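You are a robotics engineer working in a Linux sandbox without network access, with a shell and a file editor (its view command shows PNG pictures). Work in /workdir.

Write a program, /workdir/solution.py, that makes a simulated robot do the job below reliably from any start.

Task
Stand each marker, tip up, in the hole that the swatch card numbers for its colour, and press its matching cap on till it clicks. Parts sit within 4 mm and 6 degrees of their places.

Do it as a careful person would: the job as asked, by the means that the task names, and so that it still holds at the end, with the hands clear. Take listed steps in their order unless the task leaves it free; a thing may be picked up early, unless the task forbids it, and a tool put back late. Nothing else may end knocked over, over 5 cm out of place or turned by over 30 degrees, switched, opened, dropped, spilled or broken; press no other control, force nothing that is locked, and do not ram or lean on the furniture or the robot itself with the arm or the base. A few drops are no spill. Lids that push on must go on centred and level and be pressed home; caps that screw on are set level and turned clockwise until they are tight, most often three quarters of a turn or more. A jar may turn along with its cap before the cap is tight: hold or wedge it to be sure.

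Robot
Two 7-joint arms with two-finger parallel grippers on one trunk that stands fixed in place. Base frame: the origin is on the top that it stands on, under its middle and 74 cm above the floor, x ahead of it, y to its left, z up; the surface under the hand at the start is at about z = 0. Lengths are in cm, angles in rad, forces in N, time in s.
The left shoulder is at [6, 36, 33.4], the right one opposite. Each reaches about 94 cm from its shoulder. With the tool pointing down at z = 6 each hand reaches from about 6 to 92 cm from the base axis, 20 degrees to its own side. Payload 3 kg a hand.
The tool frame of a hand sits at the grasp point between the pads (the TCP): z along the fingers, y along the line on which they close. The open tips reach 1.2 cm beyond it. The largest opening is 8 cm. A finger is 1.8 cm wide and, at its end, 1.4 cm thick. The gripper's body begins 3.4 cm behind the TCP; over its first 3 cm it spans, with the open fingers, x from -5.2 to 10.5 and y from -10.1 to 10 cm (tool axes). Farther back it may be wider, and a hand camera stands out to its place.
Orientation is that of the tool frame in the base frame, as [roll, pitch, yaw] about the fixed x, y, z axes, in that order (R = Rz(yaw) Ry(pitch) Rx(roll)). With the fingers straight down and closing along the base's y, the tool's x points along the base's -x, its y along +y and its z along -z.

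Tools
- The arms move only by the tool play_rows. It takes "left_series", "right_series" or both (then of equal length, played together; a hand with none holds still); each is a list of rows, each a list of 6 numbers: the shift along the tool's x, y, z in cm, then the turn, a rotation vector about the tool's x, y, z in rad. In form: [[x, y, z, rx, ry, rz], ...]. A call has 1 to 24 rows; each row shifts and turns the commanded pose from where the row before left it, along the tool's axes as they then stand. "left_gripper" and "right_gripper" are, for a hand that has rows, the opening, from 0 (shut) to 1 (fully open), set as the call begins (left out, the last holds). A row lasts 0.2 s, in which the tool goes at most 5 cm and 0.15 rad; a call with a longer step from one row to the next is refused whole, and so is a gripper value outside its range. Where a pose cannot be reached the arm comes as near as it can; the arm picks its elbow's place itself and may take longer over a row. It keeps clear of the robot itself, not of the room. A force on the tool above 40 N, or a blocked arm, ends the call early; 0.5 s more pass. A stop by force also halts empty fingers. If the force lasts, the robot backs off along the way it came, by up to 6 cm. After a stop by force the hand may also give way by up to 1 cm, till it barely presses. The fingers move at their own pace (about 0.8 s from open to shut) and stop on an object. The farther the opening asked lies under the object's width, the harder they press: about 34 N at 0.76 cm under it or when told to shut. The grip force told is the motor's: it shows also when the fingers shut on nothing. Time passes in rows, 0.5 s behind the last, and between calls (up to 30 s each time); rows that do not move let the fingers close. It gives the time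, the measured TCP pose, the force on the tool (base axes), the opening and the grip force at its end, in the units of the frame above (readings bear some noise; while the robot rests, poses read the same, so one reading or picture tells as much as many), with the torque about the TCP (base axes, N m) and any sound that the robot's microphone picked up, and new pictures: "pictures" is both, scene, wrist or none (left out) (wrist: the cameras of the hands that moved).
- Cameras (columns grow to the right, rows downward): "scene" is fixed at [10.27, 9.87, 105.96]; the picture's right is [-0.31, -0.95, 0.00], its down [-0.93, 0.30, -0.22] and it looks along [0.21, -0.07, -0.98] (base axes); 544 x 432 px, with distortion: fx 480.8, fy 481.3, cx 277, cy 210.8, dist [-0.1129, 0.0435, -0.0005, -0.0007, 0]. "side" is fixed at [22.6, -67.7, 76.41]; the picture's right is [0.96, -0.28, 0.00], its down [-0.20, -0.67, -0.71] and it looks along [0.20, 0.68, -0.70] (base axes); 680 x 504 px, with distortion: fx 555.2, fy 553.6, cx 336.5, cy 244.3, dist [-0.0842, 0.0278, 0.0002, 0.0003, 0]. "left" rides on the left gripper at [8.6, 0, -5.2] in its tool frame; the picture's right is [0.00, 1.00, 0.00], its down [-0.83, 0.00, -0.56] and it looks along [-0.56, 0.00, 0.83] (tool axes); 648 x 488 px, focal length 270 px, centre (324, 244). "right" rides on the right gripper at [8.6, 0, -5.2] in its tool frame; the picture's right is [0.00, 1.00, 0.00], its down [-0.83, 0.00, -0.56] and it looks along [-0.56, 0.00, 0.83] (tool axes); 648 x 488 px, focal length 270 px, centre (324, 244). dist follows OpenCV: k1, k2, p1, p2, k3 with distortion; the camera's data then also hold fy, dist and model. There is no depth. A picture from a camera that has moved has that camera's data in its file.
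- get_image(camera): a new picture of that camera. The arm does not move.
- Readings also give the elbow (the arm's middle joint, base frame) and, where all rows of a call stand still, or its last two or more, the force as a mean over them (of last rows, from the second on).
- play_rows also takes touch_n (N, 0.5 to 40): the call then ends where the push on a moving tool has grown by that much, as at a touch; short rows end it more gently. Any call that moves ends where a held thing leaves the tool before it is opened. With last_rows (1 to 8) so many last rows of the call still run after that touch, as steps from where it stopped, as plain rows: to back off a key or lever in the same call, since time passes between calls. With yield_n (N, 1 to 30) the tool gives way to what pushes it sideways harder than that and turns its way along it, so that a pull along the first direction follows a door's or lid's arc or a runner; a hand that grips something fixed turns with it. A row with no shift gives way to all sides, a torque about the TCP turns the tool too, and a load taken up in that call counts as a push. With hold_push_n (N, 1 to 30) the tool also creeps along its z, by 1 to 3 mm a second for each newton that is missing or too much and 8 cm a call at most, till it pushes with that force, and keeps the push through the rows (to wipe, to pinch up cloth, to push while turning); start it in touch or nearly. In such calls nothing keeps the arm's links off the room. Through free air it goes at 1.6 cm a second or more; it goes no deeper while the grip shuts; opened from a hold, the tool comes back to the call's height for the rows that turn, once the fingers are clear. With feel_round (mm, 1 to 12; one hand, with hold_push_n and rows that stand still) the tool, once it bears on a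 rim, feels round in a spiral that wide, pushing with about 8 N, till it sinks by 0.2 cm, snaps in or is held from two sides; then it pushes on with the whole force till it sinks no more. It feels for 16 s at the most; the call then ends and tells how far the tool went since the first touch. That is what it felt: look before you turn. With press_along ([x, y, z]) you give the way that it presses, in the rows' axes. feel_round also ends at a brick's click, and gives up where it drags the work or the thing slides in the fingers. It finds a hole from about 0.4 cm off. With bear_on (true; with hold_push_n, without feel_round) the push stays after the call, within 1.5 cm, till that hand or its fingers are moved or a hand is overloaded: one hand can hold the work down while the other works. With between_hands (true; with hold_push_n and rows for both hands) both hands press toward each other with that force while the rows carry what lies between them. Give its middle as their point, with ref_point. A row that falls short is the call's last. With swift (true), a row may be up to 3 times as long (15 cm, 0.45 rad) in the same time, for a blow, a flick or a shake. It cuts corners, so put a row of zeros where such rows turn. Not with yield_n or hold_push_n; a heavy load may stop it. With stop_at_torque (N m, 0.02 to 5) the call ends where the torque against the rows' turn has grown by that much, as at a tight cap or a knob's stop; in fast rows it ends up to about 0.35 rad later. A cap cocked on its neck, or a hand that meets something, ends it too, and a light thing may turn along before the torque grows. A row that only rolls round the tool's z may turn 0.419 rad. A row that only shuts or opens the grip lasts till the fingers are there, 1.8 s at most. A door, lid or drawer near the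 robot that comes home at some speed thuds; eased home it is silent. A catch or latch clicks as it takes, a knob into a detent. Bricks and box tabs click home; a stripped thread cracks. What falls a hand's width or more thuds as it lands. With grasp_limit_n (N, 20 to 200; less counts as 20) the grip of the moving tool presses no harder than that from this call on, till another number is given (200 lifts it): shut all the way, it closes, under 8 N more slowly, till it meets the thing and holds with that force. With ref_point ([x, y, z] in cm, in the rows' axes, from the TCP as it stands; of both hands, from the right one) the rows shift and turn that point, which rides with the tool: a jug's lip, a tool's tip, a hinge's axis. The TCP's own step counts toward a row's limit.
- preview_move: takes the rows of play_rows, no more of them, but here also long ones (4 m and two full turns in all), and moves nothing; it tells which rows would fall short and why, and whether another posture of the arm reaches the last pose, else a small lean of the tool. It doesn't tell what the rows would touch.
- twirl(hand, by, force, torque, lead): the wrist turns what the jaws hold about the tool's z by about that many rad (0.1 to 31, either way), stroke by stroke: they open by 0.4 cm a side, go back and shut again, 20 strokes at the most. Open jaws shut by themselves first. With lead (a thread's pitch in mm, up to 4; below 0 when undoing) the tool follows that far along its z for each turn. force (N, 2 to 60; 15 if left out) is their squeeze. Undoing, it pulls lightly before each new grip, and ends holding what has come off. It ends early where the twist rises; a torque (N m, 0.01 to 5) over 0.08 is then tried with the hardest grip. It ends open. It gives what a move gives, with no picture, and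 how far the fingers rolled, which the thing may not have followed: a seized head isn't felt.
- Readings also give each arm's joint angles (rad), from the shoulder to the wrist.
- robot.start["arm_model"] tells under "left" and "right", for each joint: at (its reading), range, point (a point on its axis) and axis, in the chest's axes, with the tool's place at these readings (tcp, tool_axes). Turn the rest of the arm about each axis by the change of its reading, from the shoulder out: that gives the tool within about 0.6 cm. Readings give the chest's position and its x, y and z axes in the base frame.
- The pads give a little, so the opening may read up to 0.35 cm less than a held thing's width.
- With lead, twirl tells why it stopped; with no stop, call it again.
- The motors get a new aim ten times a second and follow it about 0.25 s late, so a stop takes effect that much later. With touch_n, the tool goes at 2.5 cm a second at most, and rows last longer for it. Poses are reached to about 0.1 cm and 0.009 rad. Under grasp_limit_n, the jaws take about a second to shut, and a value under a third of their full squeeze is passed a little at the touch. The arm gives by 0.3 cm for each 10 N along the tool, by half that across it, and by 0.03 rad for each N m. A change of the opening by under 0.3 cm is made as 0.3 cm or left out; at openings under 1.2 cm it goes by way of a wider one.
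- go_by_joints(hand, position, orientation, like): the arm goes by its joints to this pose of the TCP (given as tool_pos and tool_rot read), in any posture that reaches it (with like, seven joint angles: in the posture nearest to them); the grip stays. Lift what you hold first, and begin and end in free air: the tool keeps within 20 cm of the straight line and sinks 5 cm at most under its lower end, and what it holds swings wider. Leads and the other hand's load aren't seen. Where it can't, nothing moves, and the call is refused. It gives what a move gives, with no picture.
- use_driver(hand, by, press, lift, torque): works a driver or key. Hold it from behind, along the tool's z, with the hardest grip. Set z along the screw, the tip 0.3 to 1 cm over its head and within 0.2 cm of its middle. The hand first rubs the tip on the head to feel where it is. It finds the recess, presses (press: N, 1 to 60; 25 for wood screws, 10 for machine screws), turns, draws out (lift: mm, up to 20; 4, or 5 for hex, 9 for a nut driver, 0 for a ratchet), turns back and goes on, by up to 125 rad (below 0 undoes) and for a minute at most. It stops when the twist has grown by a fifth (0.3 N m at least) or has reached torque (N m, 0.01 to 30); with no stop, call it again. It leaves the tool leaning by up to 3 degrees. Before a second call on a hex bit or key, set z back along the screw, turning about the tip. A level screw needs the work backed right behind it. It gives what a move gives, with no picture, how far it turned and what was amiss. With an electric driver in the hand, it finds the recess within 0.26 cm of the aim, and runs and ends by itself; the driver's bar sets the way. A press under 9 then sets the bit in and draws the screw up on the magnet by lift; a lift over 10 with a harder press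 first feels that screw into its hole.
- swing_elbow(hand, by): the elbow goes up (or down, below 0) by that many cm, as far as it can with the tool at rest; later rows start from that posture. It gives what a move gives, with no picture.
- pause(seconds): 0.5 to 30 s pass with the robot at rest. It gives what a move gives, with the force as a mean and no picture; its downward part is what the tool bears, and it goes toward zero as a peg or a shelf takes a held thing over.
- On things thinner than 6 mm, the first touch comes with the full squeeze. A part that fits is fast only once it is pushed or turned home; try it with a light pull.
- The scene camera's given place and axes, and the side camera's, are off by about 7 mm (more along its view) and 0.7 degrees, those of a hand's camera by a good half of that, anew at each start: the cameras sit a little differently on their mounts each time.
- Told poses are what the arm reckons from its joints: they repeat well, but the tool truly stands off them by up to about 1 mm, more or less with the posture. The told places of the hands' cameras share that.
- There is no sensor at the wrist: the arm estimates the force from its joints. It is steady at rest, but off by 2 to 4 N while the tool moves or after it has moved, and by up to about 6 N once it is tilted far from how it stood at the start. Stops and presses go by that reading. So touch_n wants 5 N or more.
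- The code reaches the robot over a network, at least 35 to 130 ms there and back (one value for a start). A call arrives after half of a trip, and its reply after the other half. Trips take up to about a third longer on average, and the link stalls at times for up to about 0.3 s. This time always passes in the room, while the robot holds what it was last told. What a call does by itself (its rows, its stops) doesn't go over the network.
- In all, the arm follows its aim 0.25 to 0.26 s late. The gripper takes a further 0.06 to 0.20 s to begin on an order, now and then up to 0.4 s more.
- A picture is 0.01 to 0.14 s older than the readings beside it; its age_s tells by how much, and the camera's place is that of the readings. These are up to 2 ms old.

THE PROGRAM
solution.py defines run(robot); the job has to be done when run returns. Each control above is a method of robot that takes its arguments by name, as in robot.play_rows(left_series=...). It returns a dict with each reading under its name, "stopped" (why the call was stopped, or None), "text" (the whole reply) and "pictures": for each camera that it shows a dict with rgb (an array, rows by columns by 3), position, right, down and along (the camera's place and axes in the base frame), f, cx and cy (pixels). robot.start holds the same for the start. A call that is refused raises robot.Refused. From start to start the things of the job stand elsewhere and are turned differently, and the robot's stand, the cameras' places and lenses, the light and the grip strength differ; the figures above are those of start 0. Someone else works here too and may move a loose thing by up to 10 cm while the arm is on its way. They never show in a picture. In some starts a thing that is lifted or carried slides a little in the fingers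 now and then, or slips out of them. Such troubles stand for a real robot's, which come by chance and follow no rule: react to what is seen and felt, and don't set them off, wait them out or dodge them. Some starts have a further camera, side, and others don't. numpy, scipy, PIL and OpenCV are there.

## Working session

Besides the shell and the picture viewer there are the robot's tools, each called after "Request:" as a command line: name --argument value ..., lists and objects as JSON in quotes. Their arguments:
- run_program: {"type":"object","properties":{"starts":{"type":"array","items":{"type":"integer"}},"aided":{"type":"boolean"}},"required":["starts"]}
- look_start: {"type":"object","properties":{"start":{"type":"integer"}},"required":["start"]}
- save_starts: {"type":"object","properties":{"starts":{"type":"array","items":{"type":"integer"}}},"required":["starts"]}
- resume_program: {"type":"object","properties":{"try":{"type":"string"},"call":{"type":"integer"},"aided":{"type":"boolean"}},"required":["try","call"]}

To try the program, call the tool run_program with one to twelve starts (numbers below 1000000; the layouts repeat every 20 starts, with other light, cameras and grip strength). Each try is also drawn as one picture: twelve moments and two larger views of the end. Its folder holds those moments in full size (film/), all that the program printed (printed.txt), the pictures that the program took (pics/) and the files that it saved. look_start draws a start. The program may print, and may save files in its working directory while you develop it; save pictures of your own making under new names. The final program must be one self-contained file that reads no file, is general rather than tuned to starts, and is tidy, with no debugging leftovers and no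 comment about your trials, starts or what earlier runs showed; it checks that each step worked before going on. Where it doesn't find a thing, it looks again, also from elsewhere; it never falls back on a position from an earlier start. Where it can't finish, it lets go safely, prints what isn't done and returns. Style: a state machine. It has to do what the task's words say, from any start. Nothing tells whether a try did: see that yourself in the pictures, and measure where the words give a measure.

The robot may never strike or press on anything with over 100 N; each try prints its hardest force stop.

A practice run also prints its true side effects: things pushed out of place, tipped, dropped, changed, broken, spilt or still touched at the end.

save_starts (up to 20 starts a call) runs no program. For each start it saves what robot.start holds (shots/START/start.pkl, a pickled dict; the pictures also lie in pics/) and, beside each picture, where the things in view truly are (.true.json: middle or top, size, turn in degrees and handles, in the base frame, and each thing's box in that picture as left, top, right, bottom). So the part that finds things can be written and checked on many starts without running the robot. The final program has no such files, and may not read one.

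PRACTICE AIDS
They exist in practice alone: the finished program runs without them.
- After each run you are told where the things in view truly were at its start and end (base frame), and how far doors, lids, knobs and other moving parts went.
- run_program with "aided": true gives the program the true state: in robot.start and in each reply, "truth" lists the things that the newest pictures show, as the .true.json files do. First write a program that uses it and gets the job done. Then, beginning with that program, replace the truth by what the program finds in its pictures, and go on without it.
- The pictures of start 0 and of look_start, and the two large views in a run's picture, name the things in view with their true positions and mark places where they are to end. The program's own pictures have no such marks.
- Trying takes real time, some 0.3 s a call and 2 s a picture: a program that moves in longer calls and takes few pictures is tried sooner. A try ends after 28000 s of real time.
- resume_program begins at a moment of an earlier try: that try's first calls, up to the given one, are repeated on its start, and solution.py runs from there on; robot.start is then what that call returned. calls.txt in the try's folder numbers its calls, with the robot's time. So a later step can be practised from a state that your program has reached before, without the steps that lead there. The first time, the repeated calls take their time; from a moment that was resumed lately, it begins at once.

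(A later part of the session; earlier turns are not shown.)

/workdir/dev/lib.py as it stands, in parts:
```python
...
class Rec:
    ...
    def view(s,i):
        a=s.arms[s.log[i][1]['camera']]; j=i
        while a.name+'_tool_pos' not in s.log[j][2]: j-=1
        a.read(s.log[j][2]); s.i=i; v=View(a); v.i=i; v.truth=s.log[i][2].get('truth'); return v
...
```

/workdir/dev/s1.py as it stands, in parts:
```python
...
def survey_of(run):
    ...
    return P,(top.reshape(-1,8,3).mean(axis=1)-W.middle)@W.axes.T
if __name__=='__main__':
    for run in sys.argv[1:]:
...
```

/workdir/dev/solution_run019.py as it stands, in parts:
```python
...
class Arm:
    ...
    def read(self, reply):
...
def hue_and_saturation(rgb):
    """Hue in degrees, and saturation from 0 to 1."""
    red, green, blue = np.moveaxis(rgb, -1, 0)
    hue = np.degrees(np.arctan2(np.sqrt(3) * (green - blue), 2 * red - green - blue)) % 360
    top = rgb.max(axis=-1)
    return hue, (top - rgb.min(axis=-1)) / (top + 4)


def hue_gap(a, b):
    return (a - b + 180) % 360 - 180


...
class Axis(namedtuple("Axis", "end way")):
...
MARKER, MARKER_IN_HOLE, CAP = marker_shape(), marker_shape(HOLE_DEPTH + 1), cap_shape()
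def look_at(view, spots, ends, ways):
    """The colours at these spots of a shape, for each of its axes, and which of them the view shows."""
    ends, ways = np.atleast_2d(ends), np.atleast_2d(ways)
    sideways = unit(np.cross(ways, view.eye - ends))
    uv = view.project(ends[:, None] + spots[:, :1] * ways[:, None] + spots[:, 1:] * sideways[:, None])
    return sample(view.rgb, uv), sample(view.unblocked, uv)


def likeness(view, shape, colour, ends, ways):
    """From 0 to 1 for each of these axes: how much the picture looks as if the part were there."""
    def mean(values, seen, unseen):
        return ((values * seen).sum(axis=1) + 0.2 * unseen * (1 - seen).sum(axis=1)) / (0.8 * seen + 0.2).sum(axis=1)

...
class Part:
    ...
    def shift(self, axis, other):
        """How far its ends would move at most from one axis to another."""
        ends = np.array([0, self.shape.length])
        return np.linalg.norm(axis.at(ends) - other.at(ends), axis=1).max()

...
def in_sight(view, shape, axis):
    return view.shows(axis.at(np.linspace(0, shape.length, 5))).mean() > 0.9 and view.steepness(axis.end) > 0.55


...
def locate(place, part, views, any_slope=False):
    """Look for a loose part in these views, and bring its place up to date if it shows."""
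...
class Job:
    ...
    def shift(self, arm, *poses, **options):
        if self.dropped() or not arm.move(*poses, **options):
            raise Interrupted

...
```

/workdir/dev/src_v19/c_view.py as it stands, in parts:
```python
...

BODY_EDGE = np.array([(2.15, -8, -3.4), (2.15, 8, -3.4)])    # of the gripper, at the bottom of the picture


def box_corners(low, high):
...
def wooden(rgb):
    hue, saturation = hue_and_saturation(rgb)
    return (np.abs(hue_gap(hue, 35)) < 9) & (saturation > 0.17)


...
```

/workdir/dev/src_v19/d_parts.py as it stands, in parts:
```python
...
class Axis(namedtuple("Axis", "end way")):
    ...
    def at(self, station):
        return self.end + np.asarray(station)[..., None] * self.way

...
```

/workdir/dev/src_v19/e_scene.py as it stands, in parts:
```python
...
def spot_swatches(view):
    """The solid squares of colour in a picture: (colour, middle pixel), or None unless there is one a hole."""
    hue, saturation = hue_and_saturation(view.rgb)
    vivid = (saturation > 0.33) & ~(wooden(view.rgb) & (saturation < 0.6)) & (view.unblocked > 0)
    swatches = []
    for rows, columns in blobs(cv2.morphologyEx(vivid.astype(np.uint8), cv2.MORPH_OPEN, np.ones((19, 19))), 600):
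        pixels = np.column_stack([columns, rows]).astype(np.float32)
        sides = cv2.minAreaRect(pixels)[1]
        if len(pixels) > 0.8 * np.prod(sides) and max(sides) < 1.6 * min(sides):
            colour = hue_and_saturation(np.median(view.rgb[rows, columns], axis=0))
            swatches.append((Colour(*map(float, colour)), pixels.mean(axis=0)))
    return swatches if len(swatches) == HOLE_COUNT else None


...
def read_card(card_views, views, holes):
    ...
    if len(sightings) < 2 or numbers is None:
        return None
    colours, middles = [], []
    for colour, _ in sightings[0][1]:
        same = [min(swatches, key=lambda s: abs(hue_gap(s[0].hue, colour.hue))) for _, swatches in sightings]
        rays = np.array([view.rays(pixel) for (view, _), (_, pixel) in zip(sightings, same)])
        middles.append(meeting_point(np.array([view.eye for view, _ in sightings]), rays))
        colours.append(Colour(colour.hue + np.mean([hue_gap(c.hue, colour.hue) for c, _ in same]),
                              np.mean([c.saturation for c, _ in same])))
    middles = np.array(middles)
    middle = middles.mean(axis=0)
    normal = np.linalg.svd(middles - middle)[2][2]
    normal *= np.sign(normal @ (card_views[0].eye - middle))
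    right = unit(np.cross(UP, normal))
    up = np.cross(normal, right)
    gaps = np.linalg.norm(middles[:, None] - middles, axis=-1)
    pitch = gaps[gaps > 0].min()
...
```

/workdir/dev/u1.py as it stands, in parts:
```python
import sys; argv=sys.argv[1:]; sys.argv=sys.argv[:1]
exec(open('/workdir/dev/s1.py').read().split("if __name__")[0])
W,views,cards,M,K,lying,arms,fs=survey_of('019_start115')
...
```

```bash
cd /workdir && export OMP_NUM_THREADS=1 && ls dev/cache | tr '\n' ' '; ls runs | tr '\n' ' '; grep -n "match(\|Colour(" src/*.py
cat > dev/u2.py <<'E'
# hue of each part in the survey views, against its swatch
import sys; argv=sys.argv[1:]; sys.argv=sys.argv[:1]
exec(open('/workdir/dev/s1.py').read().split("if __name__")[0])
out={}
for run in argv[1:]:
    try: W,views,cards,M,K,lying,arms,fs=survey_of(run)
    except Exception as e: print(run,'skip',repr(e)[:60]); continue
    rows=[]
    for p in sorted(M+K,key=lambda p:(p.colour.hue+10)%360):
        if p.axis is None: print(run,p.shape.name,p.colour,'none'); continue
        for v in views+cards:
            if in_sight(v,p.shape,p.axis):
                skin,seen=look_at(v,p.shape.skin,*p.axis); h,s=hue_and_saturation(skin[0]); ok=(s>0.55*p.colour.saturation)&(np.abs(hue_gap(h,p.colour.hue))<26)
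                if ok.mean()>0.6: rows.append((p.colour.hue,p.colour.saturation,p.shape is CAP,np.median(hue_gap(h[ok],p.colour.hue)),np.median(s[ok]),likeness(v,p.shape,p.colour,*p.axis)[0]))
    out[run]=np.array(rows); r=out[run]
    print(run,' | '.join('%3.0f: %+3.0f..%+3.0f'%(h,r[r[:,0]==h,3].min(),r[r[:,0]==h,3].max()) for h in dict.fromkeys(r[:,0])),flush=True)
pickle.dump(out,open(argv[0],'wb'))
E
R=$(ls runs | grep -E "^(013|015|019)_"); A=$(echo $R | tr ' ' '\n' | awk 'NR%2'); B=$(echo $R | tr ' ' '\n' | awk 'NR%2==0')
python3 dev/u2.py dev/u2a.pkl $A > dev/u2a.txt 2>&1 &
python3 dev/u2.py dev/u2b.pkl $B > dev/u2b.txt 2>&1; wait; sort dev/u2a.txt dev/u2b.txt
```

```text
012_start18.pkl 012_start2.pkl 012_start25.pkl 012_start31.pkl 012_start34.pkl 012_start35.pkl 012_start4.pkl 012_start56.pkl 012_start6.pkl 012_start9.pkl 013_start60.pkl 013_start62.pkl 013_start65.pkl 013_start67.pkl 013_start68.pkl 013_start69.pkl 013_start71.pkl 013_start73.pkl 013_start74.pkl 013_start75.pkl 013_start76.pkl 013_start79.pkl 015_start90.pkl 017_start97.pkl 018_start92.pkl 019_start115.pkl 002_start0 003_start0 004_start0 005_start0 006_start0 007_start0 008_start1 008_start10 008_start12 008_start13 008_start14 008_start16 008_start17 008_start19 008_start3 008_start5 008_start7 008_start8 009_start20 009_start22 009_start23 009_start24 010_start20 010_start26 010_start39 011_start21 011_start27 011_start29 011_start31 011_start32 011_start34 011_start35 011_start37 011_start38 011_start43 011_start48 011_start56 012_start18 012_start2 012_start25 012_start31 012_start34 012_start35 012_start4 012_start56 012_start6 012_start9 013_start60 013_start62 013_start65 013_start67 013_start68 013_start69 013_start71 013_start73 013_start74 013_start75 013_start76 013_start79 014_start67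 014_start76 014_start79 015_start81 015_start83 015_start84 015_start86 015_start87 015_start89 015_start90 015_start92 015_start96 015_start97 015_start98 015_start99 017_start83 017_start86 017_start90 017_start97 018_start90 018_start92 018_start97 019_start100 019_start101 019_start102 019_start105 019_start107 019_start108 019_start110 019_start111 019_start113 019_start114 019_start115 019_start118 src/d_parts.py:4:class Colour(namedtuple("Colour", "hue saturation")):
src/d_parts.py:5:    def match(self, rgb, spread=8.5):
src/d_parts.py:13:        own = rgb[self.match(rgb, 26) > 0.5]
src/d_parts.py:17:        return Colour(self.hue + np.median(hue_gap(hue, self.hue)), np.median(saturation))
src/d_parts.py:86:    score = mean(colour.match(skin), skin_seen, 0) * (1 - mean(colour.match(around), around_seen, 0.3)) ** 2
src/d_parts.py:97:    seeds = grid[(colour.match(view.colours(grid)) > 0.5) & view.shows(grid)]
src/d_parts.py:151:    own = np.where((kinds == WHITE)[:, None], band, colour.match(rgb, 11))
src/e_scene.py:29:            swatches.append((Colour(*map(float, colour)), pixels.mean(axis=0)))
src/e_scene.py:88:        colours.append(Colour(colour.hue + np.mean([hue_gap(c.hue, colour.hue) for c, _ in same]),
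src/g_find.py:46:        coloured = np.nonzero(sample(part.colour.match(view.rgb, 12).astype(np.float32), view.project(points)) > 0.5)[0]
013_start60   1:  -1.. +1 |  22:  -3.. -1 |  51:  -1.. -0 | 108:  -1.. +2 | 183:  -0.. +1 | 228:  +0.. +2 | 276:  +0.. +1 | 339:  +1.. +3
013_start62   1:  +0.. +1 |  23:  -3.. -1 |  52:  -2.. +1 | 108:  -3.. +1 | 183:  -1.. +1 | 228:  -0.. +2 | 276:  +1.. +6 | 339:  +0.. +3
013_start65   1:  -0.. +1 |  22:  -2.. -1 |  51:  -1.. -0 | 109:  -2.. +0 | 183:  -1.. +1 | 227:  -0.. +2 | 276:  -0.. +2 | 340:  +1.. +3
013_start67   1:  -1.. +1 |  22:  -2.. -1 |  52:  -1.. -1 | 108:  -1.. +2 | 183:  -0.. +1 | 228:  +0.. +2 | 277:  -1.. +5 | 340:  -0.. +4
013_start68   1:  -0.. +1 |  23:  -3.. -0 |  52:  -1.. +0 | 107:  +0.. +2 | 184:  -1.. +1 | 228:  -0.. +1 | 275:  -3.. +1 | 339:  +0.. +2
013_start69   1:  +0.. +2 |  24:  -4.. -2 |  53:  -5.. -2 | 108:  -2.. +1 | 182:  -2.. +1 | 227:  +1.. +3 | 277:  +0.. +4 | 340:  -0.. +7
013_start71   1:  -0.. +0 |  23:  -3.. -1 |  52:  -3.. -1 | 108:  -2.. +1 | 183:  -0.. +2 | 228:  +0.. +2 | 276:  +0.. +4 | 339:  +1.. +3
013_start73   1:  -0.. +1 |  23:  -3.. -1 |  52:  -2.. +1 | 108:  +0.. +2 | 184:  -1.. +2 | 228:  -0.. +1 | 275:  -0.. +5 | 337:  -0.. +4
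013_start74   1:  -0.. +0 |  23:  -3.. +0 |  52:  -3.. +0 | 108:  -3.. +1 | 183:  -1.. +1 | 228:  +0.. +1 | 275:  -2.. +2 | 339:  +1.. +3
013_start75   1:  -1.. +0 |  23:  -2.. -1 |  52:  -2.. -0 | 108:  -2.. +1 | 184:  -2.. +1 | 228:  -1.. +1 | 275:  -2.. +1 | 337:  +1.. +4
013_start76   1:  +0.. +1 |  22:  -3.. -2 |  52:  -3.. -1 | 108:  -1.. +1 | 183:  -0.. +1 | 228:  +0.. +2 | 276:  -1.. +5 | 340:  +1.. +4
013_start79   1:  -1.. +1 |  23:  -5.. -1 |  52:  -2.. -1 | 108:  -2.. +3 | 183:  -0.. +1 | 228:  +0.. +1 | 276:  -2.. +2 | 338:  +0.. +2
015_start81   1:  -0.. +1 |  22:  -3.. -1 |  52:  -2.. -0 | 108:  -1.. +1 | 183:  -1.. +1 | 228:  +0.. +2 | 276:  -1.. +1 | 339:  +1.. +4
015_start83   1:  -0.. +1 |  22:  -3.. -0 |  52:  -1.. -0 | 108:  -3.. +1 | 183:  -0.. +1 | 228:  -0.. +1 | 276:  -3.. +0 | 339:  -1.. +5
015_start84   1:  +0.. +1 |  23:  -4.. -1 |  52:  -2.. -0 | 108:  -3.. +0 | 183:  -1.. +0 | 228:  +0.. +2 | 276:  +0.. +3 | 339:  +0.. +3
015_start86   1:  -0.. +0 |  23:  -3.. -2 |  52:  -1.. -0 | 108:  -1.. +2 | 183:  -0.. +1 | 228:  +0.. +2 | 276:  -1.. +1 | 339:  +1.. +4
015_start87   1:  -1.. +1 |  23:  -4.. -1 |  52:  -3.. -1 | 109:  -2.. +3 | 182:  -0.. +1 | 227:  +0.. +3 | 276:  -1.. +5 | 340:  +2.. +6
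015_start89   1:  -0.. +2 |  23:  -3.. -1 |  52:  -3.. -0 | 108:  -2.. +1 | 183:  -0.. +1 | 228:  +0.. +1 | 276:  -1.. +2 | 339:  +2.. +7
015_start90   1:  -0.. +1 |  23:  -3.. +0 |  52:  -2.. -0 | 109:  -2.. +0 | 183:  -2.. +0 | 227:  +0.. +1 | 276:  -1.. +6 | 340:  -6.. +3
015_start92   1:  -0.. +1 |  24:  -3.. +1 |  54:  -3.. -1 | 107:  -3.. +2 | 184:  -1.. +1 | 228:  -0.. +1 | 276:  -1.. +2 | 337:  -2.. +4
015_start96   1:  -0.. +1 |  23:  -3.. -1 |  52:  -2.. -0 | 108:  -0.. +2 | 183:  -1.. +2 | 228:  -0.. +2 | 276:  -1.. +2 | 339:  +0.. +3
015_start97   1:  -0.. +1 |  22:  -3.. -1 |  51:  -1.. -0 | 108:  -1.. +1 | 183:  -0.. +2 | 228:  -0.. +1 | 275:  -0.. +2 | 340:  +1.. +3
015_start98   1:  -0.. +2 |  22:  -2.. -1 |  51:  -2.. -0 | 108:  -0.. +2 | 183:  -1.. +1 | 228:  -0.. +1 | 276:  -1.. +3 | 339:  +1.. +2
015_start99   1:  -0.. +1 |  23:  -5.. -1 |  52:  -2.. -0 | 108:  -3.. +2 | 183:  -0.. +1 | 228:  -0.. +3 | 276:  -0.. +3 | 339:  +0.. +3
019_start100   1:  -0.. +1 |  23:  -3.. -1 |  52:  -1.. +0 | 108:  -5.. +1 | 183:  -0.. +0 | 228:  +0.. +1 | 276:  +0.. +2 | 340:  +1.. +3
019_start101   1:  -0.. +1 |  22:  -3.. -1 |  51:  -2.. -0 | 108:  -1.. +1 | 183:  -1.. +1 | 228:  +0.. +3 | 276:  -2.. +1 | 339:  +0.. +4
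019_start102   1:  -0.. +1 |  22:  -3.. -1 |  51:  -2.. -0 | 109:  -3.. +1 | 183:  -1.. +1 | 228:  -0.. +1 | 276:  -0.. +3 | 340:  +0.. +4
019_start105   1:  -1.. +0 |  23:  -3.. -1 |  53:  -2.. -0 | 107:  -2.. +3 | 184:  -1.. +1 | 228:  -0.. +3 | 275:  -0.. +3 | 338:  -0.. +3
019_start107   1:  -1.. +1 |  23:  -3.. -0 |  52:  -2.. -1 | 108:  -1.. +2 | 183:  -1.. +1 | 228:  -0.. +3 | 276:  -0.. +5 | 339:  +1.. +4
019_start108   1:  -0.. +1 |  23:  -2.. -0 |  52:  -2.. +0 | 108:  -1.. +1 | 184:  -1.. +1 | 228:  -1.. +2 | 275:  -0.. +2 | 338:  +2.. +4
019_start110   1:  -0.. +1 |  24:  -4.. -1 |  54:  -3.. -2 | 107:  -0.. +3 | 182:  -1.. +2 | 228:  +0.. +2 | 278:  -3.. +1 | 340:  -1.. +1
019_start111   1:  +0.. +1 |  22:  -3.. -1 |  52:  -2.. -0 | 108:  -1.. +1 | 183:  -0.. +2 | 228:  +0.. +1 | 275:  +1.. +4 | 339:  +1.. +3
019_start113   1:  -0.. +1 |  22:  -2.. -0 |  52:  -2.. +0 | 108:  -0.. +1 | 183:  -1.. +1 | 228:  -1.. +1 | 275:  +1.. +5 | 338:  +1.. +3
019_start114   1:  -0.. +1 |  22:  -3.. -0 |  51:  -2.. -0 | 108:  -5.. -1 | 182:  -0.. +1 | 227:  +0.. +2 | 277:  -1.. +3 | 341:  +0.. +3
019_start115   1:  +0.. +1 |  23:  -2.. -0 |  51:  -3.. +0 | 108:  -6.. +1 | 183:  -1.. +0 | 228:  -2.. +2 | 277:  -1.. +0 | 340:  +1.. +6
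019_start115 cap Colour(hue=np.float64(276.7435371938545), saturation=np.float64(0.6099442839622498)) none
019_start118   1:  -0.. +0 |  23:  -3.. -1 |  52:  -2.. +0 | 108:  -1.. +1 | 183:  -1.. +1 | 228:  -1.. +2 | 275:  -1.. +2 | 338:  +1.. +3
019_start118 cap Colour(hue=np.float64(0.8479774267544065), saturation=np.float64(0.7668470740318298)) none
```

```bash
cd /workdir && export OMP_NUM_THREADS=1 && python3 - <<'E'
import re
def sub(f,a,b):
    s=open(f).read(); assert s.count(a)==1,(f,a,s.count(a)); open(f,'w').write(s.replace(a,b))
sub('src/d_parts.py','''class Colour(namedtuple("Colour", "hue saturation")):
    def match(self, rgb, spread=8.5):
        """From 0 to 1: how well these pixels fit the colour."""
        hue, saturation = hue_and_saturation(rgb)
        near = np.exp(-(hue_gap(hue, self.hue) / spread) ** 4)
''','''LAMP_TINT = np.array([1.06, 1.0, 0.94])     # how much warmer the light may be in one place than in another


class Colour(namedtuple("Colour", "hue saturation leeway")):
    @classmethod
    def of(cls, rgb):
        """A swatch's colour. Its hue has as much leeway as a lamp could turn it by, but keeps clear of wood."""
        (hue, tinted), (saturation, _) = hue_and_saturation(np.array([rgb, rgb * LAMP_TINT]))
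        return cls(hue, saturation, np.clip(abs(hue_gap(hue, WOOD_HUE)) - 17, 0, abs(hue_gap(tinted, hue))))

    def match(self, rgb, spread=8.5):
        """From 0 to 1: how well these pixels fit the colour."""
        hue, saturation = hue_and_saturation(rgb)
        near = np.exp(-(np.maximum(np.abs(hue_gap(hue, self.hue)) - self.leeway, 0) / spread) ** 4)
''')
sub('src/d_parts.py','np.median(hue_gap(hue, self.hue)), np.median(saturation))','np.median(hue_gap(hue, self.hue)), np.median(saturation), 0.0)')
sub('src/e_scene.py','''            colour = hue_and_saturation(np.median(view.rgb[rows, columns], axis=0))
            swatches.append((Colour(*map(float, colour)), pixels.mean(axis=0)))
''','''            swatches.append((Colour.of(np.median(view.rgb[rows, columns], axis=0)), pixels.mean(axis=0)))
''')
sub('src/e_scene.py','np.mean([c.saturation for c, _ in same])))','np.mean([c.saturation for c, _ in same]), colour.leeway))')
sub('src/c_view.py','''BODY_EDGE = np.array([(2.15, -8, -3.4), (2.15, 8, -3.4)])    # of the gripper, at the bottom of the picture
''','''BODY_EDGE = np.array([(2.15, -8, -3.4), (2.15, 8, -3.4)])    # of the gripper, at the bottom of the picture
WOOD_HUE = 35
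''')
s=open('src/c_view.py').read(); print(s.count('hue_gap(hue, 35)')); open('src/c_view.py','w').write(s.replace('hue_gap(hue, 35)','hue_gap(hue, WOOD_HUE)'))
E
dev/build.sh
cat > dev/u3.py <<'E'
# the finder on saved surveys, against what it found before
import sys,time; argv=sys.argv[1:]; sys.argv=sys.argv[:1]
exec(open('/workdir/dev/s1.py').read().split("if __name__")[0])
for run in argv:
    W,views,cards,M,K,lying,arms,fs=survey_of(run); notes=[]; t=time.process_time(); worst=0
    for p in M+K: p.old,p.axis=p.axis,None
    for p in M+K:
        locate(W,p,views+cards)
        d=p.shift(p.axis,p.old) if p.axis and p.old else None
        if d is None or d>0.15 or not p.sure or not p.flat: notes.append('%s %.0f: was %s now %s shift %s sure %s flat %s'%(p.shape.name,p.colour.hue,p.old and p.old.at(p.shape.length/2),p.axis and p.axis.at(p.shape.length/2),d and round(d,2),p.sure,p.flat))
        else: worst=max(worst,d)
    print(run,'cpu %.0f worst %.2f'%(time.process_time()-t,worst),notes or '',flush=True)
print({round(c.hue):round(float(c.leeway),1) for c in W.card.colours})
E
R=$(ls dev/cache | sed 's/.pkl//'); A=$(echo $R | tr ' ' '\n' | awk 'NR%2'); B=$(echo $R | tr ' ' '\n' | awk 'NR%2==0')
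python3 dev/u3.py $A > dev/u3a.txt 2>&1 &
python3 dev/u3.py $B > dev/u3b.txt 2>&1; wait; sort dev/u3a.txt dev/u3b.txt
```

```text
2
2049 solution.py
Still running in the background as job /tmp/bash_jobs.1000/6c53ede74685 (pid 11141).
```

```bash
cd /workdir; cat /tmp/bash_jobs.1000/6c53ede74685/rc 2>/dev/null; pgrep -af u3.py; sort dev/u3a.txt dev/u3b.txt; diff <(cat dev/src_v19/[a-z]_*.py) solution.py
```

```text
0
012_start18 cpu 38 worst 0.01 ['marker 1: was [26.61 15.05  2.54] now [26.61 15.05  2.54] shift 0.0 sure False flat True', 'marker 228: was [ 26.71 -15.95   2.53] now [ 26.71 -15.95   2.53] shift 0.0 sure False flat True', 'cap 1: was None now None shift None sure False flat False', 'cap 276: was [43.35  5.2   1.81] now [43.35  5.2   1.81] shift 0.0 sure False flat True', 'cap 52: was [42.66 -2.31  1.81] now [42.66 -2.31  1.81] shift 0.0 sure False flat True', 'cap 183: was [44.52 -6.9   1.81] now [44.52 -6.9   1.81] shift 0.0 sure False flat True']
012_start2 cpu 34 worst 0.00 ['marker 1: was [26.69 15.02  2.49] now [26.69 15.02  2.49] shift 0.0 sure False flat True', 'marker 228: was [ 26.65 -15.98   2.49] now [ 26.65 -15.98   2.49] shift 0.0 sure False flat True', 'cap 276: was [41.22  5.31  1.76] now [41.22  5.31  1.76] shift 0.0 sure False flat True', 'cap 51: was [40.74 -5.15  1.76] now [40.74 -5.15  1.76] shift 0.0 sure False flat True']
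012_start25 cpu 34 worst 0.00 ['marker 1: was [26.79 19.97  2.55] now [26.79 19.97  2.55] shift 0.0 sure False flat True', 'marker 228: was [ 26.76 -10.97   2.55] now [ 26.76 -10.97   2.55] shift 0.0 sure False flat True']
012_start31 cpu 33 worst 0.00 ['marker 1: was [31.65 14.91  2.51] now [31.65 14.91  2.51] shift 0.0 sure False flat True', 'marker 228: was [ 31.64 -15.96   2.51] now [ 31.64 -15.96   2.51] shift 0.0 sure False flat True', 'cap 277: was [47.01  0.53  1.79] now [47.01  0.53  1.79] shift 0.0 sure False flat True']
012_start34 cpu 33 worst 0.00 ['marker 1: was [26.71 14.99  2.48] now [26.71 14.99  2.48] shift 0.0 sure False flat True', 'marker 228: was [ 26.69 -15.99   2.48] now [ 26.69 -15.99   2.48] shift 0.0 sure False flat True']
012_start35 cpu 33 worst 0.00 ['marker 1: was [26.69 19.96  2.5 ] now [26.69 19.96  2.5 ] shift 0.0 sure False flat True', 'marker 228: was [ 26.67 -10.97   2.5 ] now [ 26.67 -10.97   2.5 ] shift 0.0 sure False flat True', 'cap 56: was [40.73  2.74  1.78] now [40.73  2.74  1.78] shift 0.0 sure False flat True', 'cap 183: was [44.45  9.54  1.78] now [44.45  9.54  1.78] shift 0.0 sure False flat True']
012_start4 cpu 32 worst 0.00 ['marker 1: was [26.75 15.    2.56] now [26.75 15.    2.56] shift 0.0 sure False flat True', 'marker 228: was [ 26.72 -15.97   2.56] now [ 26.72 -15.97   2.56] shift 0.0 sure False flat True', 'cap 276: was [39.59  2.85  1.84] now [39.59  2.85  1.84] shift 0.0 sure False flat True', 'cap 183: was [42.88 -2.65  1.84] now [42.88 -2.65  1.84] shift 0.0 sure False flat True']
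012_start56 cpu 33 worst 0.00 ['marker 1: was [26.65 15.06  2.5 ] now [26.65 15.06  2.5 ] shift 0.0 sure False flat True', 'marker 228: was [ 26.68 -15.92   2.49] now [ 26.68 -15.92   2.49] shift 0.0 sure False flat True', 'cap 275: was [41.19  3.75  1.77] now [41.19  3.75  1.77] shift 0.0 sure False flat True', 'cap 228: was [45.73 33.63  1.79] now [45.73 33.63  1.79] shift 0.0 sure True flat False']
012_start6 cpu 32 worst 0.00 ['marker 1: was [26.72 14.96  2.51] now [26.72 14.96  2.51] shift 0.0 sure False flat True', 'marker 228: was [ 26.67 -15.98   2.51] now [ 26.67 -15.98   2.51] shift 0.0 sure False flat True', 'cap 339: was [41.68  1.73  1.79] now [41.68  1.73  1.79] shift 0.0 sure False flat True']
012_start9 cpu 33 worst 0.00 ['marker 1: was [26.74 14.97  2.53] now [26.74 14.97  2.53] shift 0.0 sure False flat True', 'marker 228: was [ 26.72 -15.97   2.53] now [ 26.72 -15.97   2.53] shift 0.0 sure False flat True', 'cap 1: was [47.95 30.69  1.66] now [47.95 30.69  1.66] shift 0.0 sure True flat False', 'cap 339: was [41.34 -4.78  1.81] now [41.34 -4.78  1.81] shift 0.0 sure False flat True']
013_start60 cpu 33 worst 0.06 ['marker 1: was [31.68 14.96  2.51] now [31.68 14.96  2.51] shift 0.0 sure False flat True', 'marker 228: was [ 31.68 -15.96   2.51] now [ 31.68 -15.96   2.51] shift 0.0 sure False flat True']
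013_start62 cpu 34 worst 0.06 ['marker 1: was [26.7  15.04  2.55] now [26.7  15.04  2.55] shift 0.0 sure False flat True', 'marker 228: was [ 26.78 -15.9    2.55] now [ 26.78 -15.9    2.55] shift 0.0 sure False flat True', 'cap 276: was [41.27  5.39  1.83] now [41.27  5.39  1.83] shift 0.0 sure False flat True', 'cap 52: was [40.79 -5.06  1.83] now [40.79 -5.06  1.83] shift 0.0 sure False flat True']
013_start65 cpu 34 worst 0.04 ['marker 1: was [26.73 20.06  2.58] now [26.73 20.06  2.58] shift 0.0 sure False flat True', 'marker 227: was [ 26.71 -10.91   2.58] now [ 26.71 -10.91   2.58] shift 0.0 sure False flat True', 'cap 183: was [44.7   2.39  1.85] now [44.71  2.37  1.85] shift 0.02 sure False flat True']
013_start67 cpu 36 worst 0.00 ['marker 1: was [31.7   5.05  2.52] now [31.7   5.05  2.52] shift 0.0 sure False flat True', 'marker 228: was [ 31.68 -25.94   2.52] now [ 31.68 -25.94   2.52] shift 0.0 sure False flat True', 'cap 52: was [ 53.56 -43.7    1.24] now [ 53.56 -43.7    1.24] shift 0.0 sure True flat False']
013_start68 cpu 33 worst 0.02 ['marker 1: was [26.72 14.99  2.54] now [26.72 14.99  2.54] shift 0.0 sure False flat True', 'marker 228: was [ 26.73 -15.96   2.53] now [ 26.73 -15.96   2.53] shift 0.0 sure False flat True', 'cap 275: was [43.14 -3.94  1.81] now [43.14 -3.94  1.81] shift 0.0 sure False flat True']
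013_start69 cpu 32 worst 0.02 ['marker 1: was [26.82 15.01  2.5 ] now [26.82 15.01  2.5 ] shift 0.0 sure False flat True', 'marker 227: was [ 26.81 -15.95   2.5 ] now [ 26.81 -15.95   2.5 ] shift 0.0 sure False flat True', 'cap 340: was [41.45 -4.75  1.78] now [41.45 -4.75  1.78] shift 0.0 sure False flat True', 'cap 1: was [48.01 30.73  1.65] now [48.01 30.73  1.66] shift 0.01 sure True flat False']
013_start71 cpu 32 worst 0.02 ['marker 1: was [31.7  15.02  2.52] now [31.7  15.02  2.52] shift 0.0 sure False flat True', 'marker 228: was [ 31.68 -15.89   2.52] now [ 31.68 -15.89   2.52] shift 0.0 sure False flat True', 'cap 276: was [47.11  0.58  1.8 ] now [47.11  0.58  1.8 ] shift 0.0 sure False flat True']
013_start73 cpu 31 worst 0.11 ['marker 1: was [26.64 10.06  2.48] now [26.64 10.06  2.48] shift 0.0 sure False flat True', 'marker 228: was [ 26.72 -20.93   2.47] now [ 26.72 -20.93   2.47] shift 0.0 sure False flat True', 'cap 275: was [ 44.15 -10.26   1.75] now [ 44.12 -10.25   1.75] shift 0.05 sure False flat True']
013_start74 cpu 34 worst 0.07 ['marker 1: was [26.7  15.06  2.49] now [26.7  15.06  2.49] shift 0.0 sure False flat True', 'marker 228: was [ 26.64 -15.93   2.49] now [ 26.64 -15.93   2.49] shift 0.0 sure False flat True']
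013_start75 cpu 35 worst 0.04 ['marker 1: was [26.68 19.96  2.51] now [26.68 19.96  2.51] shift 0.0 sure False flat True', 'marker 228: was [ 26.69 -10.97   2.51] now [ 26.69 -10.97   2.51] shift 0.0 sure False flat True', 'cap 52: was [40.74  2.74  1.79] now [40.74  2.74  1.79] shift 0.0 sure False flat True']
013_start76 cpu 30 worst 0.01 ['marker 228: was [ 26.7  -15.99   2.48] now [ 26.7  -15.99   2.48] shift 0.0 sure False flat True', 'cap 276: was [41.25  3.67  1.75] now [41.25  3.67  1.75] shift 0.0 sure False flat True', 'cap 228: was [45.78 33.63  1.68] now [45.78 33.63  1.68] shift 0.0 sure True flat False']
013_start79 cpu 32 worst 0.03 ['marker 1: was [31.69  9.97  2.47] now [31.69  9.97  2.47] shift 0.0 sure False flat True', 'marker 228: was [ 31.73 -21.01   2.47] now [ 31.73 -21.01   2.47] shift 0.0 sure False flat True', 'cap 52: was [ 53.37 -33.72   1.58] now [ 53.37 -33.72   1.58] shift 0.0 sure True flat False']
015_start81 cpu 48 worst 0.00 ['marker 1: was [26.65 15.05  2.52] now [26.65 15.05  2.52] shift 0.0 sure False flat True', 'marker 228: was [ 26.7  -15.94   2.52] now [ 26.7  -15.94   2.52] shift 0.0 sure False flat True']
015_start83 cpu 47 worst 0.00 ['marker 1: was [31.68 19.96  2.56] now [31.68 19.96  2.56] shift 0.0 sure False flat True', 'marker 228: was [ 31.65 -11.03   2.57] now [ 31.65 -11.03   2.57] shift 0.0 sure False flat True', 'cap 339: was [46.91  5.12  1.84] now [46.91  5.12  1.84] shift 0.0 sure False flat True', 'cap 183: was [46.36  2.17  1.84] now [46.36  2.17  1.84] shift 0.0 sure False flat True']
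015_start84 cpu 48 worst 0.00 ['marker 1: was [26.67 15.    2.55] now [26.67 15.    2.55] shift 0.0 sure False flat True', 'marker 228: was [ 26.69 -15.94   2.54] now [ 26.69 -15.94   2.54] shift 0.0 sure False flat True', 'cap 276: was [39.5   2.88  1.83] now [39.5   2.88  1.83] shift 0.0 sure False flat True', 'cap 183: was [42.79 -2.59  1.83] now [42.79 -2.59  1.83] shift 0.0 sure False flat True']
015_start86 cpu 39 worst 0.00 ['marker 1: was [26.68 14.98  2.5 ] now [26.68 14.98  2.5 ] shift 0.0 sure False flat True', 'cap 339: was [41.71  1.74  1.78] now [41.71  1.74  1.78] shift 0.0 sure False flat True']
015_start87 cpu 36 worst 0.00 ['marker 1: was [31.67  5.03  2.53] now [31.67  5.03  2.53] shift 0.0 sure False flat True', 'marker 227: was [ 31.65 -25.96   2.53] now [ 31.65 -25.96   2.53] shift 0.0 sure False flat True', 'cap 276: was [ 45.42 -11.13   1.81] now [ 45.42 -11.13   1.81] shift 0.0 sure False flat True', 'cap 52: was [ 53.5  -43.68   1.27] now [ 53.5  -43.68   1.27] shift 0.0 sure True flat False']
015_start89 cpu 39 worst 0.00 ['marker 228: was [ 26.71 -15.96   2.5 ] now [ 26.71 -15.96   2.5 ] shift 0.0 sure False flat True', 'cap 1: was [47.88 30.75  1.68] now [47.88 30.75  1.68] shift 0.0 sure True flat False']
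015_start90 cpu 39 worst 0.00 ['marker 1: was [26.65  4.98  2.52] now [26.65  4.98  2.52] shift 0.0 sure False flat True', 'marker 227: was [ 26.64 -25.95   2.52] now [ 26.64 -25.95   2.52] shift 0.0 sure False flat True', 'cap 276: was [ 41.96 -15.25   1.8 ] now [ 41.96 -15.25   1.8 ] shift 0.0 sure False flat True']
015_start92 cpu 41 worst 0.00 ['marker 1: was [31.76 20.04  2.49] now [31.76 20.04  2.49] shift 0.0 sure False flat True', 'marker 228: was [ 31.7  -10.94   2.48] now [ 31.7  -10.94   2.48] shift 0.0 sure False flat True', 'cap 107: was [37.43 -7.64  1.76] now [37.43 -7.64  1.76] shift 0.0 sure False flat True']
015_start96 cpu 40 worst 0.00 ['marker 1: was [26.67 15.02  2.53] now [26.67 15.02  2.53] shift 0.0 sure False flat True', 'marker 228: was [ 26.71 -15.93   2.53] now [ 26.71 -15.93   2.53] shift 0.0 sure False flat True', 'cap 276: was [41.2   3.73  1.81] now [41.2   3.73  1.81] shift 0.0 sure False flat True', 'cap 228: was [45.73 33.64  1.8 ] now [45.73 33.64  1.8 ] shift 0.0 sure True flat False']
015_start97 cpu 47 worst 0.00 ['marker 1: was [31.65 10.08  2.51] now [31.65 10.08  2.51] shift 0.0 sure False flat True', 'marker 228: was [ 31.72 -20.93   2.5 ] now [ 31.72 -20.93   2.5 ] shift 0.0 sure False flat True', 'cap 22: was [33.72 30.5   1.63] now [33.72 30.5   1.63] shift 0.0 sure True flat False']
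015_start98 cpu 47 worst 0.00 ['marker 1: was [26.67 15.03  2.51] now [26.67 15.03  2.51] shift 0.0 sure False flat True', 'marker 228: was [ 26.7  -15.94   2.51] now [ 26.7  -15.94   2.51] shift 0.0 sure False flat True', 'cap 1: was [35.43 34.28  1.64] now [35.43 34.28  1.64] shift 0.0 sure True flat False', 'cap 276: was [43.37  5.17  1.79] now [43.37  5.17  1.79] shift 0.0 sure False flat True', 'cap 51: was [42.65 -2.34  1.79] now [42.65 -2.34  1.79] shift 0.0 sure False flat True', 'cap 183: was [44.48 -6.95  1.78] now [44.48 -6.95  1.78] shift 0.0 sure False flat True']
015_start99 cpu 40 worst 0.00 ['marker 1: was [31.7  10.02  2.54] now [31.7  10.02  2.54] shift 0.0 sure False flat True', 'marker 228: was [ 31.69 -20.91   2.54] now [ 31.69 -20.91   2.54] shift 0.0 sure False flat True', 'cap 52: was [ 53.38 -33.73   1.57] now [ 53.38 -33.73   1.57] shift 0.0 sure True flat False']
017_start97 cpu 44 worst 0.00 ['marker 1: was [31.64 10.07  2.52] now [31.64 10.07  2.52] shift 0.0 sure False flat True', 'marker 228: was [ 31.73 -20.94   2.51] now [ 31.73 -20.94   2.51] shift 0.0 sure False flat True', 'cap 22: was [33.71 30.52  1.53] now [33.71 30.52  1.53] shift 0.0 sure True flat False']
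018_start92 cpu 51 worst 0.00 ['marker 1: was [31.76 20.04  2.47] now [31.76 20.04  2.47] shift 0.0 sure False flat True', 'marker 228: was [ 31.7  -10.94   2.47] now [ 31.7  -10.94   2.47] shift 0.0 sure False flat True', 'cap 107: was [37.43 -7.65  1.75] now [37.43 -7.65  1.75] shift 0.0 sure False flat True']
019_start100 cpu 42 worst 0.00 ['marker 1: was [31.7  14.94  2.48] now [31.7  14.94  2.48] shift 0.0 sure False flat True', 'marker 228: was [ 31.69 -16.01   2.49] now [ 31.69 -16.01   2.49] shift 0.0 sure False flat True']
019_start101 cpu 46 worst 0.01 ['marker 1: was [26.71 14.95  2.53] now [26.71 14.95  2.53] shift 0.0 sure False flat True', 'marker 228: was [ 26.7  -15.99   2.53] now [ 26.7  -15.99   2.53] shift 0.0 sure False flat True', 'cap 339: was [46.95  0.5   1.81] now [46.95  0.5   1.81] shift 0.0 sure False flat True']
019_start102 cpu 37 worst 0.00 ['marker 1: was [26.7  15.05  2.53] now [26.7  15.05  2.53] shift 0.0 sure False flat True', 'marker 228: was [ 26.77 -15.91   2.52] now [ 26.77 -15.91   2.52] shift 0.0 sure False flat True', 'cap 276: was [41.24  5.4   1.81] now [41.24  5.4   1.81] shift 0.0 sure False flat True', 'cap 51: was [40.8  -5.06  1.81] now [40.8  -5.06  1.81] shift 0.0 sure False flat True']
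019_start105 cpu 38 worst 0.00 ['marker 1: was [26.73 20.04  2.5 ] now [26.73 20.04  2.5 ] shift 0.0 sure False flat True', 'marker 228: was [ 26.75 -10.96   2.5 ] now [ 26.75 -10.96   2.5 ] shift 0.0 sure False flat True', 'cap 184: was [44.78  2.33  1.77] now [44.78  2.33  1.77] shift 0.0 sure False flat True']
019_start107 cpu 43 worst 0.00 ['marker 1: was [31.71  5.04  2.53] now [31.71  5.04  2.53] shift 0.0 sure False flat True', 'marker 228: was [ 31.7  -25.94   2.53] now [ 31.7  -25.94   2.53] shift 0.0 sure False flat True', 'cap 276: was [ 45.48 -11.14   1.81] now [ 45.48 -11.14   1.81] shift 0.0 sure False flat True', 'cap 52: was [ 53.51 -43.7    1.33] now [ 53.51 -43.7    1.33] shift 0.0 sure True flat False']
019_start108 cpu 40 worst 0.00 ['marker 1: was [26.65 15.04  2.53] now [26.65 15.04  2.53] shift 0.0 sure False flat True', 'marker 228: was [ 26.74 -15.9    2.53] now [ 26.74 -15.9    2.53] shift 0.0 sure False flat True']
019_start110 cpu 36 worst 0.00 ['marker 1: was [26.71  4.96  2.5 ] now [26.71  4.96  2.5 ] shift 0.0 sure False flat True', 'marker 228: was [ 26.72 -26.     2.5 ] now [ 26.72 -26.     2.5 ] shift 0.0 sure False flat True', 'cap 278: was [ 42.04 -15.27   1.77] now [ 42.04 -15.27   1.77] shift 0.0 sure False flat True']
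019_start111 cpu 33 worst 0.00 ['marker 1: was [31.66 15.    2.49] now [31.66 15.    2.49] shift 0.0 sure False flat True', 'marker 228: was [ 31.68 -15.94   2.49] now [ 31.68 -15.94   2.49] shift 0.0 sure False flat True', 'cap 275: was [47.08  0.58  1.77] now [47.08  0.58  1.77] shift 0.0 sure False flat True']
019_start113 cpu 40 worst 0.01 ['marker 1: was [26.75 10.03  2.59] now [26.75 10.03  2.59] shift 0.0 sure False flat True', 'marker 228: was [ 26.75 -20.93   2.58] now [ 26.75 -20.93   2.58] shift 0.0 sure False flat True']
019_start114 cpu 34 worst 0.00 ['marker 1: was [26.74 15.01  2.53] now [26.74 15.01  2.53] shift 0.0 sure False flat True', 'marker 227: was [ 26.69 -15.98   2.53] now [ 26.69 -15.98   2.53] shift 0.0 sure False flat True']
019_start115 cpu 39 worst 0.00 ['marker 1: was [26.61 20.02  2.53] now [26.61 20.02  2.53] shift 0.0 sure False flat True', 'marker 228: was [ 26.68 -10.93   2.53] now [ 26.68 -10.93   2.53] shift 0.0 sure False flat True', 'cap 277: was None now [ 43.3  -22.56   1.81] shift None sure True flat True', 'cap 51: was [40.68  2.83  1.81] now [40.68  2.83  1.81] shift 0.0 sure False flat True']
019_start118 cpu 37 worst 0.00 ['marker 228: was [ 26.7  -15.93   2.49] now [ 26.7  -15.93   2.49] shift 0.0 sure False flat True', 'cap 1: was None now None shift None sure False flat False', 'cap 275: was [43.36  5.2   1.77] now [43.36  5.2   1.77] shift 0.0 sure False flat True', 'cap 52: was [42.64 -2.33  1.77] now [42.64 -2.33  1.77] shift 0.0 sure False flat True', 'cap 183: was [44.47 -6.9   1.76] now [44.47 -6.9   1.76] shift 0.0 sure False flat True']
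{1: 0.7, 23: 0.0, 275: 8.7, 338: 7.3, 52: 0.0, 108: 3.9, 228: 0.1, 183: 4.0}
{1: 0.7, 23: 0.0, 277: 9.1, 340: 7.0, 51: 0.0, 108: 3.9, 228: 0.1, 183: 4.0}
289a290
> WOOD_HUE = 35
403c404
<     return (np.abs(hue_gap(hue, 35)) < 9) & (saturation > 0.17)
---
>     return (np.abs(hue_gap(hue, WOOD_HUE)) < 9) & (saturation > 0.17)
432c433
<     warm = (np.abs(hue_gap(hue, 35)) < 20) & (saturation > 0.22)
---
>     warm = (np.abs(hue_gap(hue, WOOD_HUE)) < 20) & (saturation > 0.22)
510c511,520
< class Colour(namedtuple("Colour", "hue saturation")):
---
> LAMP_TINT = np.array([1.06, 1.0, 0.94])     # how much warmer the light may be in one place than in another
> 
> 
> class Colour(namedtuple("Colour", "hue saturation leeway")):
>     @classmethod
>     def of(cls, rgb):
>         """A swatch's colour. Its hue has as much leeway as a lamp could turn it by, but keeps clear of wood."""
>         (hue, tinted), (saturation, _) = hue_and_saturation(np.array([rgb, rgb * LAMP_TINT]))
>         return cls(hue, saturation, np.clip(abs(hue_gap(hue, WOOD_HUE)) - 17, 0, abs(hue_gap(tinted, hue))))
> 
514c524
<         near = np.exp(-(hue_gap(hue, self.hue) / spread) ** 4)
---
>         near = np.exp(-(np.maximum(np.abs(hue_gap(hue, self.hue)) - self.leeway, 0) / spread) ** 4)
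523c533
<         return Colour(self.hue + np.median(hue_gap(hue, self.hue)), np.median(saturation))
---
>         return Colour(self.hue + np.median(hue_gap(hue, self.hue)), np.median(saturation), 0.0)
746,747c756
<             colour = hue_and_saturation(np.median(view.rgb[rows, columns], axis=0))
<             swatches.append((Colour(*map(float, colour)), pixels.mean(axis=0)))
---
>             swatches.append((Colour.of(np.median(view.rgb[rows, columns], axis=0)), pixels.mean(axis=0)))
807c816
<                               np.mean([c.saturation for c, _ in same])))
---
>                               np.mean([c.saturation for c, _ in same]), colour.leeway))
```

```bash
cd /workdir && export OMP_NUM_THREADS=1 && cat > dev/u4.py <<'E'
# how much each part looks like a part of another colour
import sys; argv=sys.argv[1:]; sys.argv=sys.argv[:1]
exec(open('/workdir/dev/s1.py').read().split("if __name__")[0])
for run in argv:
    W,views,cards,M,K,lying,arms,fs=survey_of(run); worst=(0,0,0); low=(9,0,'')
    for p in M+K:
        seen=[v for v in views+cards if p.axis and in_sight(v,p.shape,p.axis)]
        if not seen: continue
        low=min(low,(max(likeness(v,p.shape,p.colour,*p.axis)[0] for v in seen),p.colour.hue,p.shape.name))
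        for c in W.card.colours:
            if c is not p.colour: worst=max(worst,(max(likeness(v,p.shape,c,*p.axis)[0] for v in seen),p.colour.hue,c.hue))
    print(run,'wrong colour at most %.2f (%.0f as %.0f)'%worst,'| own colour at least %.2f (%.0f %s)'%low,flush=True)
E
R=$(ls dev/cache | sed 's/.pkl//' | grep -E "^(013|015|019)"); A=$(echo $R | tr ' ' '\n' | awk 'NR%2'); B=$(echo $R | tr ' ' '\n' | awk 'NR%2==0')
python3 dev/u4.py $A > dev/u4a.txt 2>&1 &
python3 dev/u4.py $B > dev/u4b.txt 2>&1; wait; echo worst wrong; cat dev/u4a.txt dev/u4b.txt | sort -k6 -n -r | head -5; echo lowest own; cat dev/u4a.txt dev/u4b.txt | sort -k15 -n | head -6; cat dev/u4a.txt dev/u4b.txt | wc -l
```

```text
worst wrong
019_start114 wrong colour at most 0.01 (1 as 341) | own colour at least 0.98 (108 cap)
019_start110 wrong colour at most 0.01 (1 as 340) | own colour at least 0.99 (24 marker)
019_start105 wrong colour at most 0.01 (1 as 338) | own colour at least 0.96 (228 cap)
015_start97 wrong colour at most 0.01 (1 as 340) | own colour at least 0.70 (22 cap)
015_start92 wrong colour at most 0.01 (1 as 337) | own colour at least 0.93 (337 cap)
lowest own
013_start68 wrong colour at most 0.00 (1 as 339) | own colour at least 0.70 (23 cap)
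015_start97 wrong colour at most 0.01 (1 as 340) | own colour at least 0.70 (22 cap)
015_start98 wrong colour at most 0.00 (1 as 339) | own colour at least 0.74 (1 cap)
019_start101 wrong colour at most 0.00 (1 as 339) | own colour at least 0.77 (22 cap)
019_start108 wrong colour at most 0.00 (1 as 338) | own colour at least 0.77 (23 cap)
013_start69 wrong colour at most 0.01 (340 as 1) | own colour at least 0.78 (1 cap)
36
```

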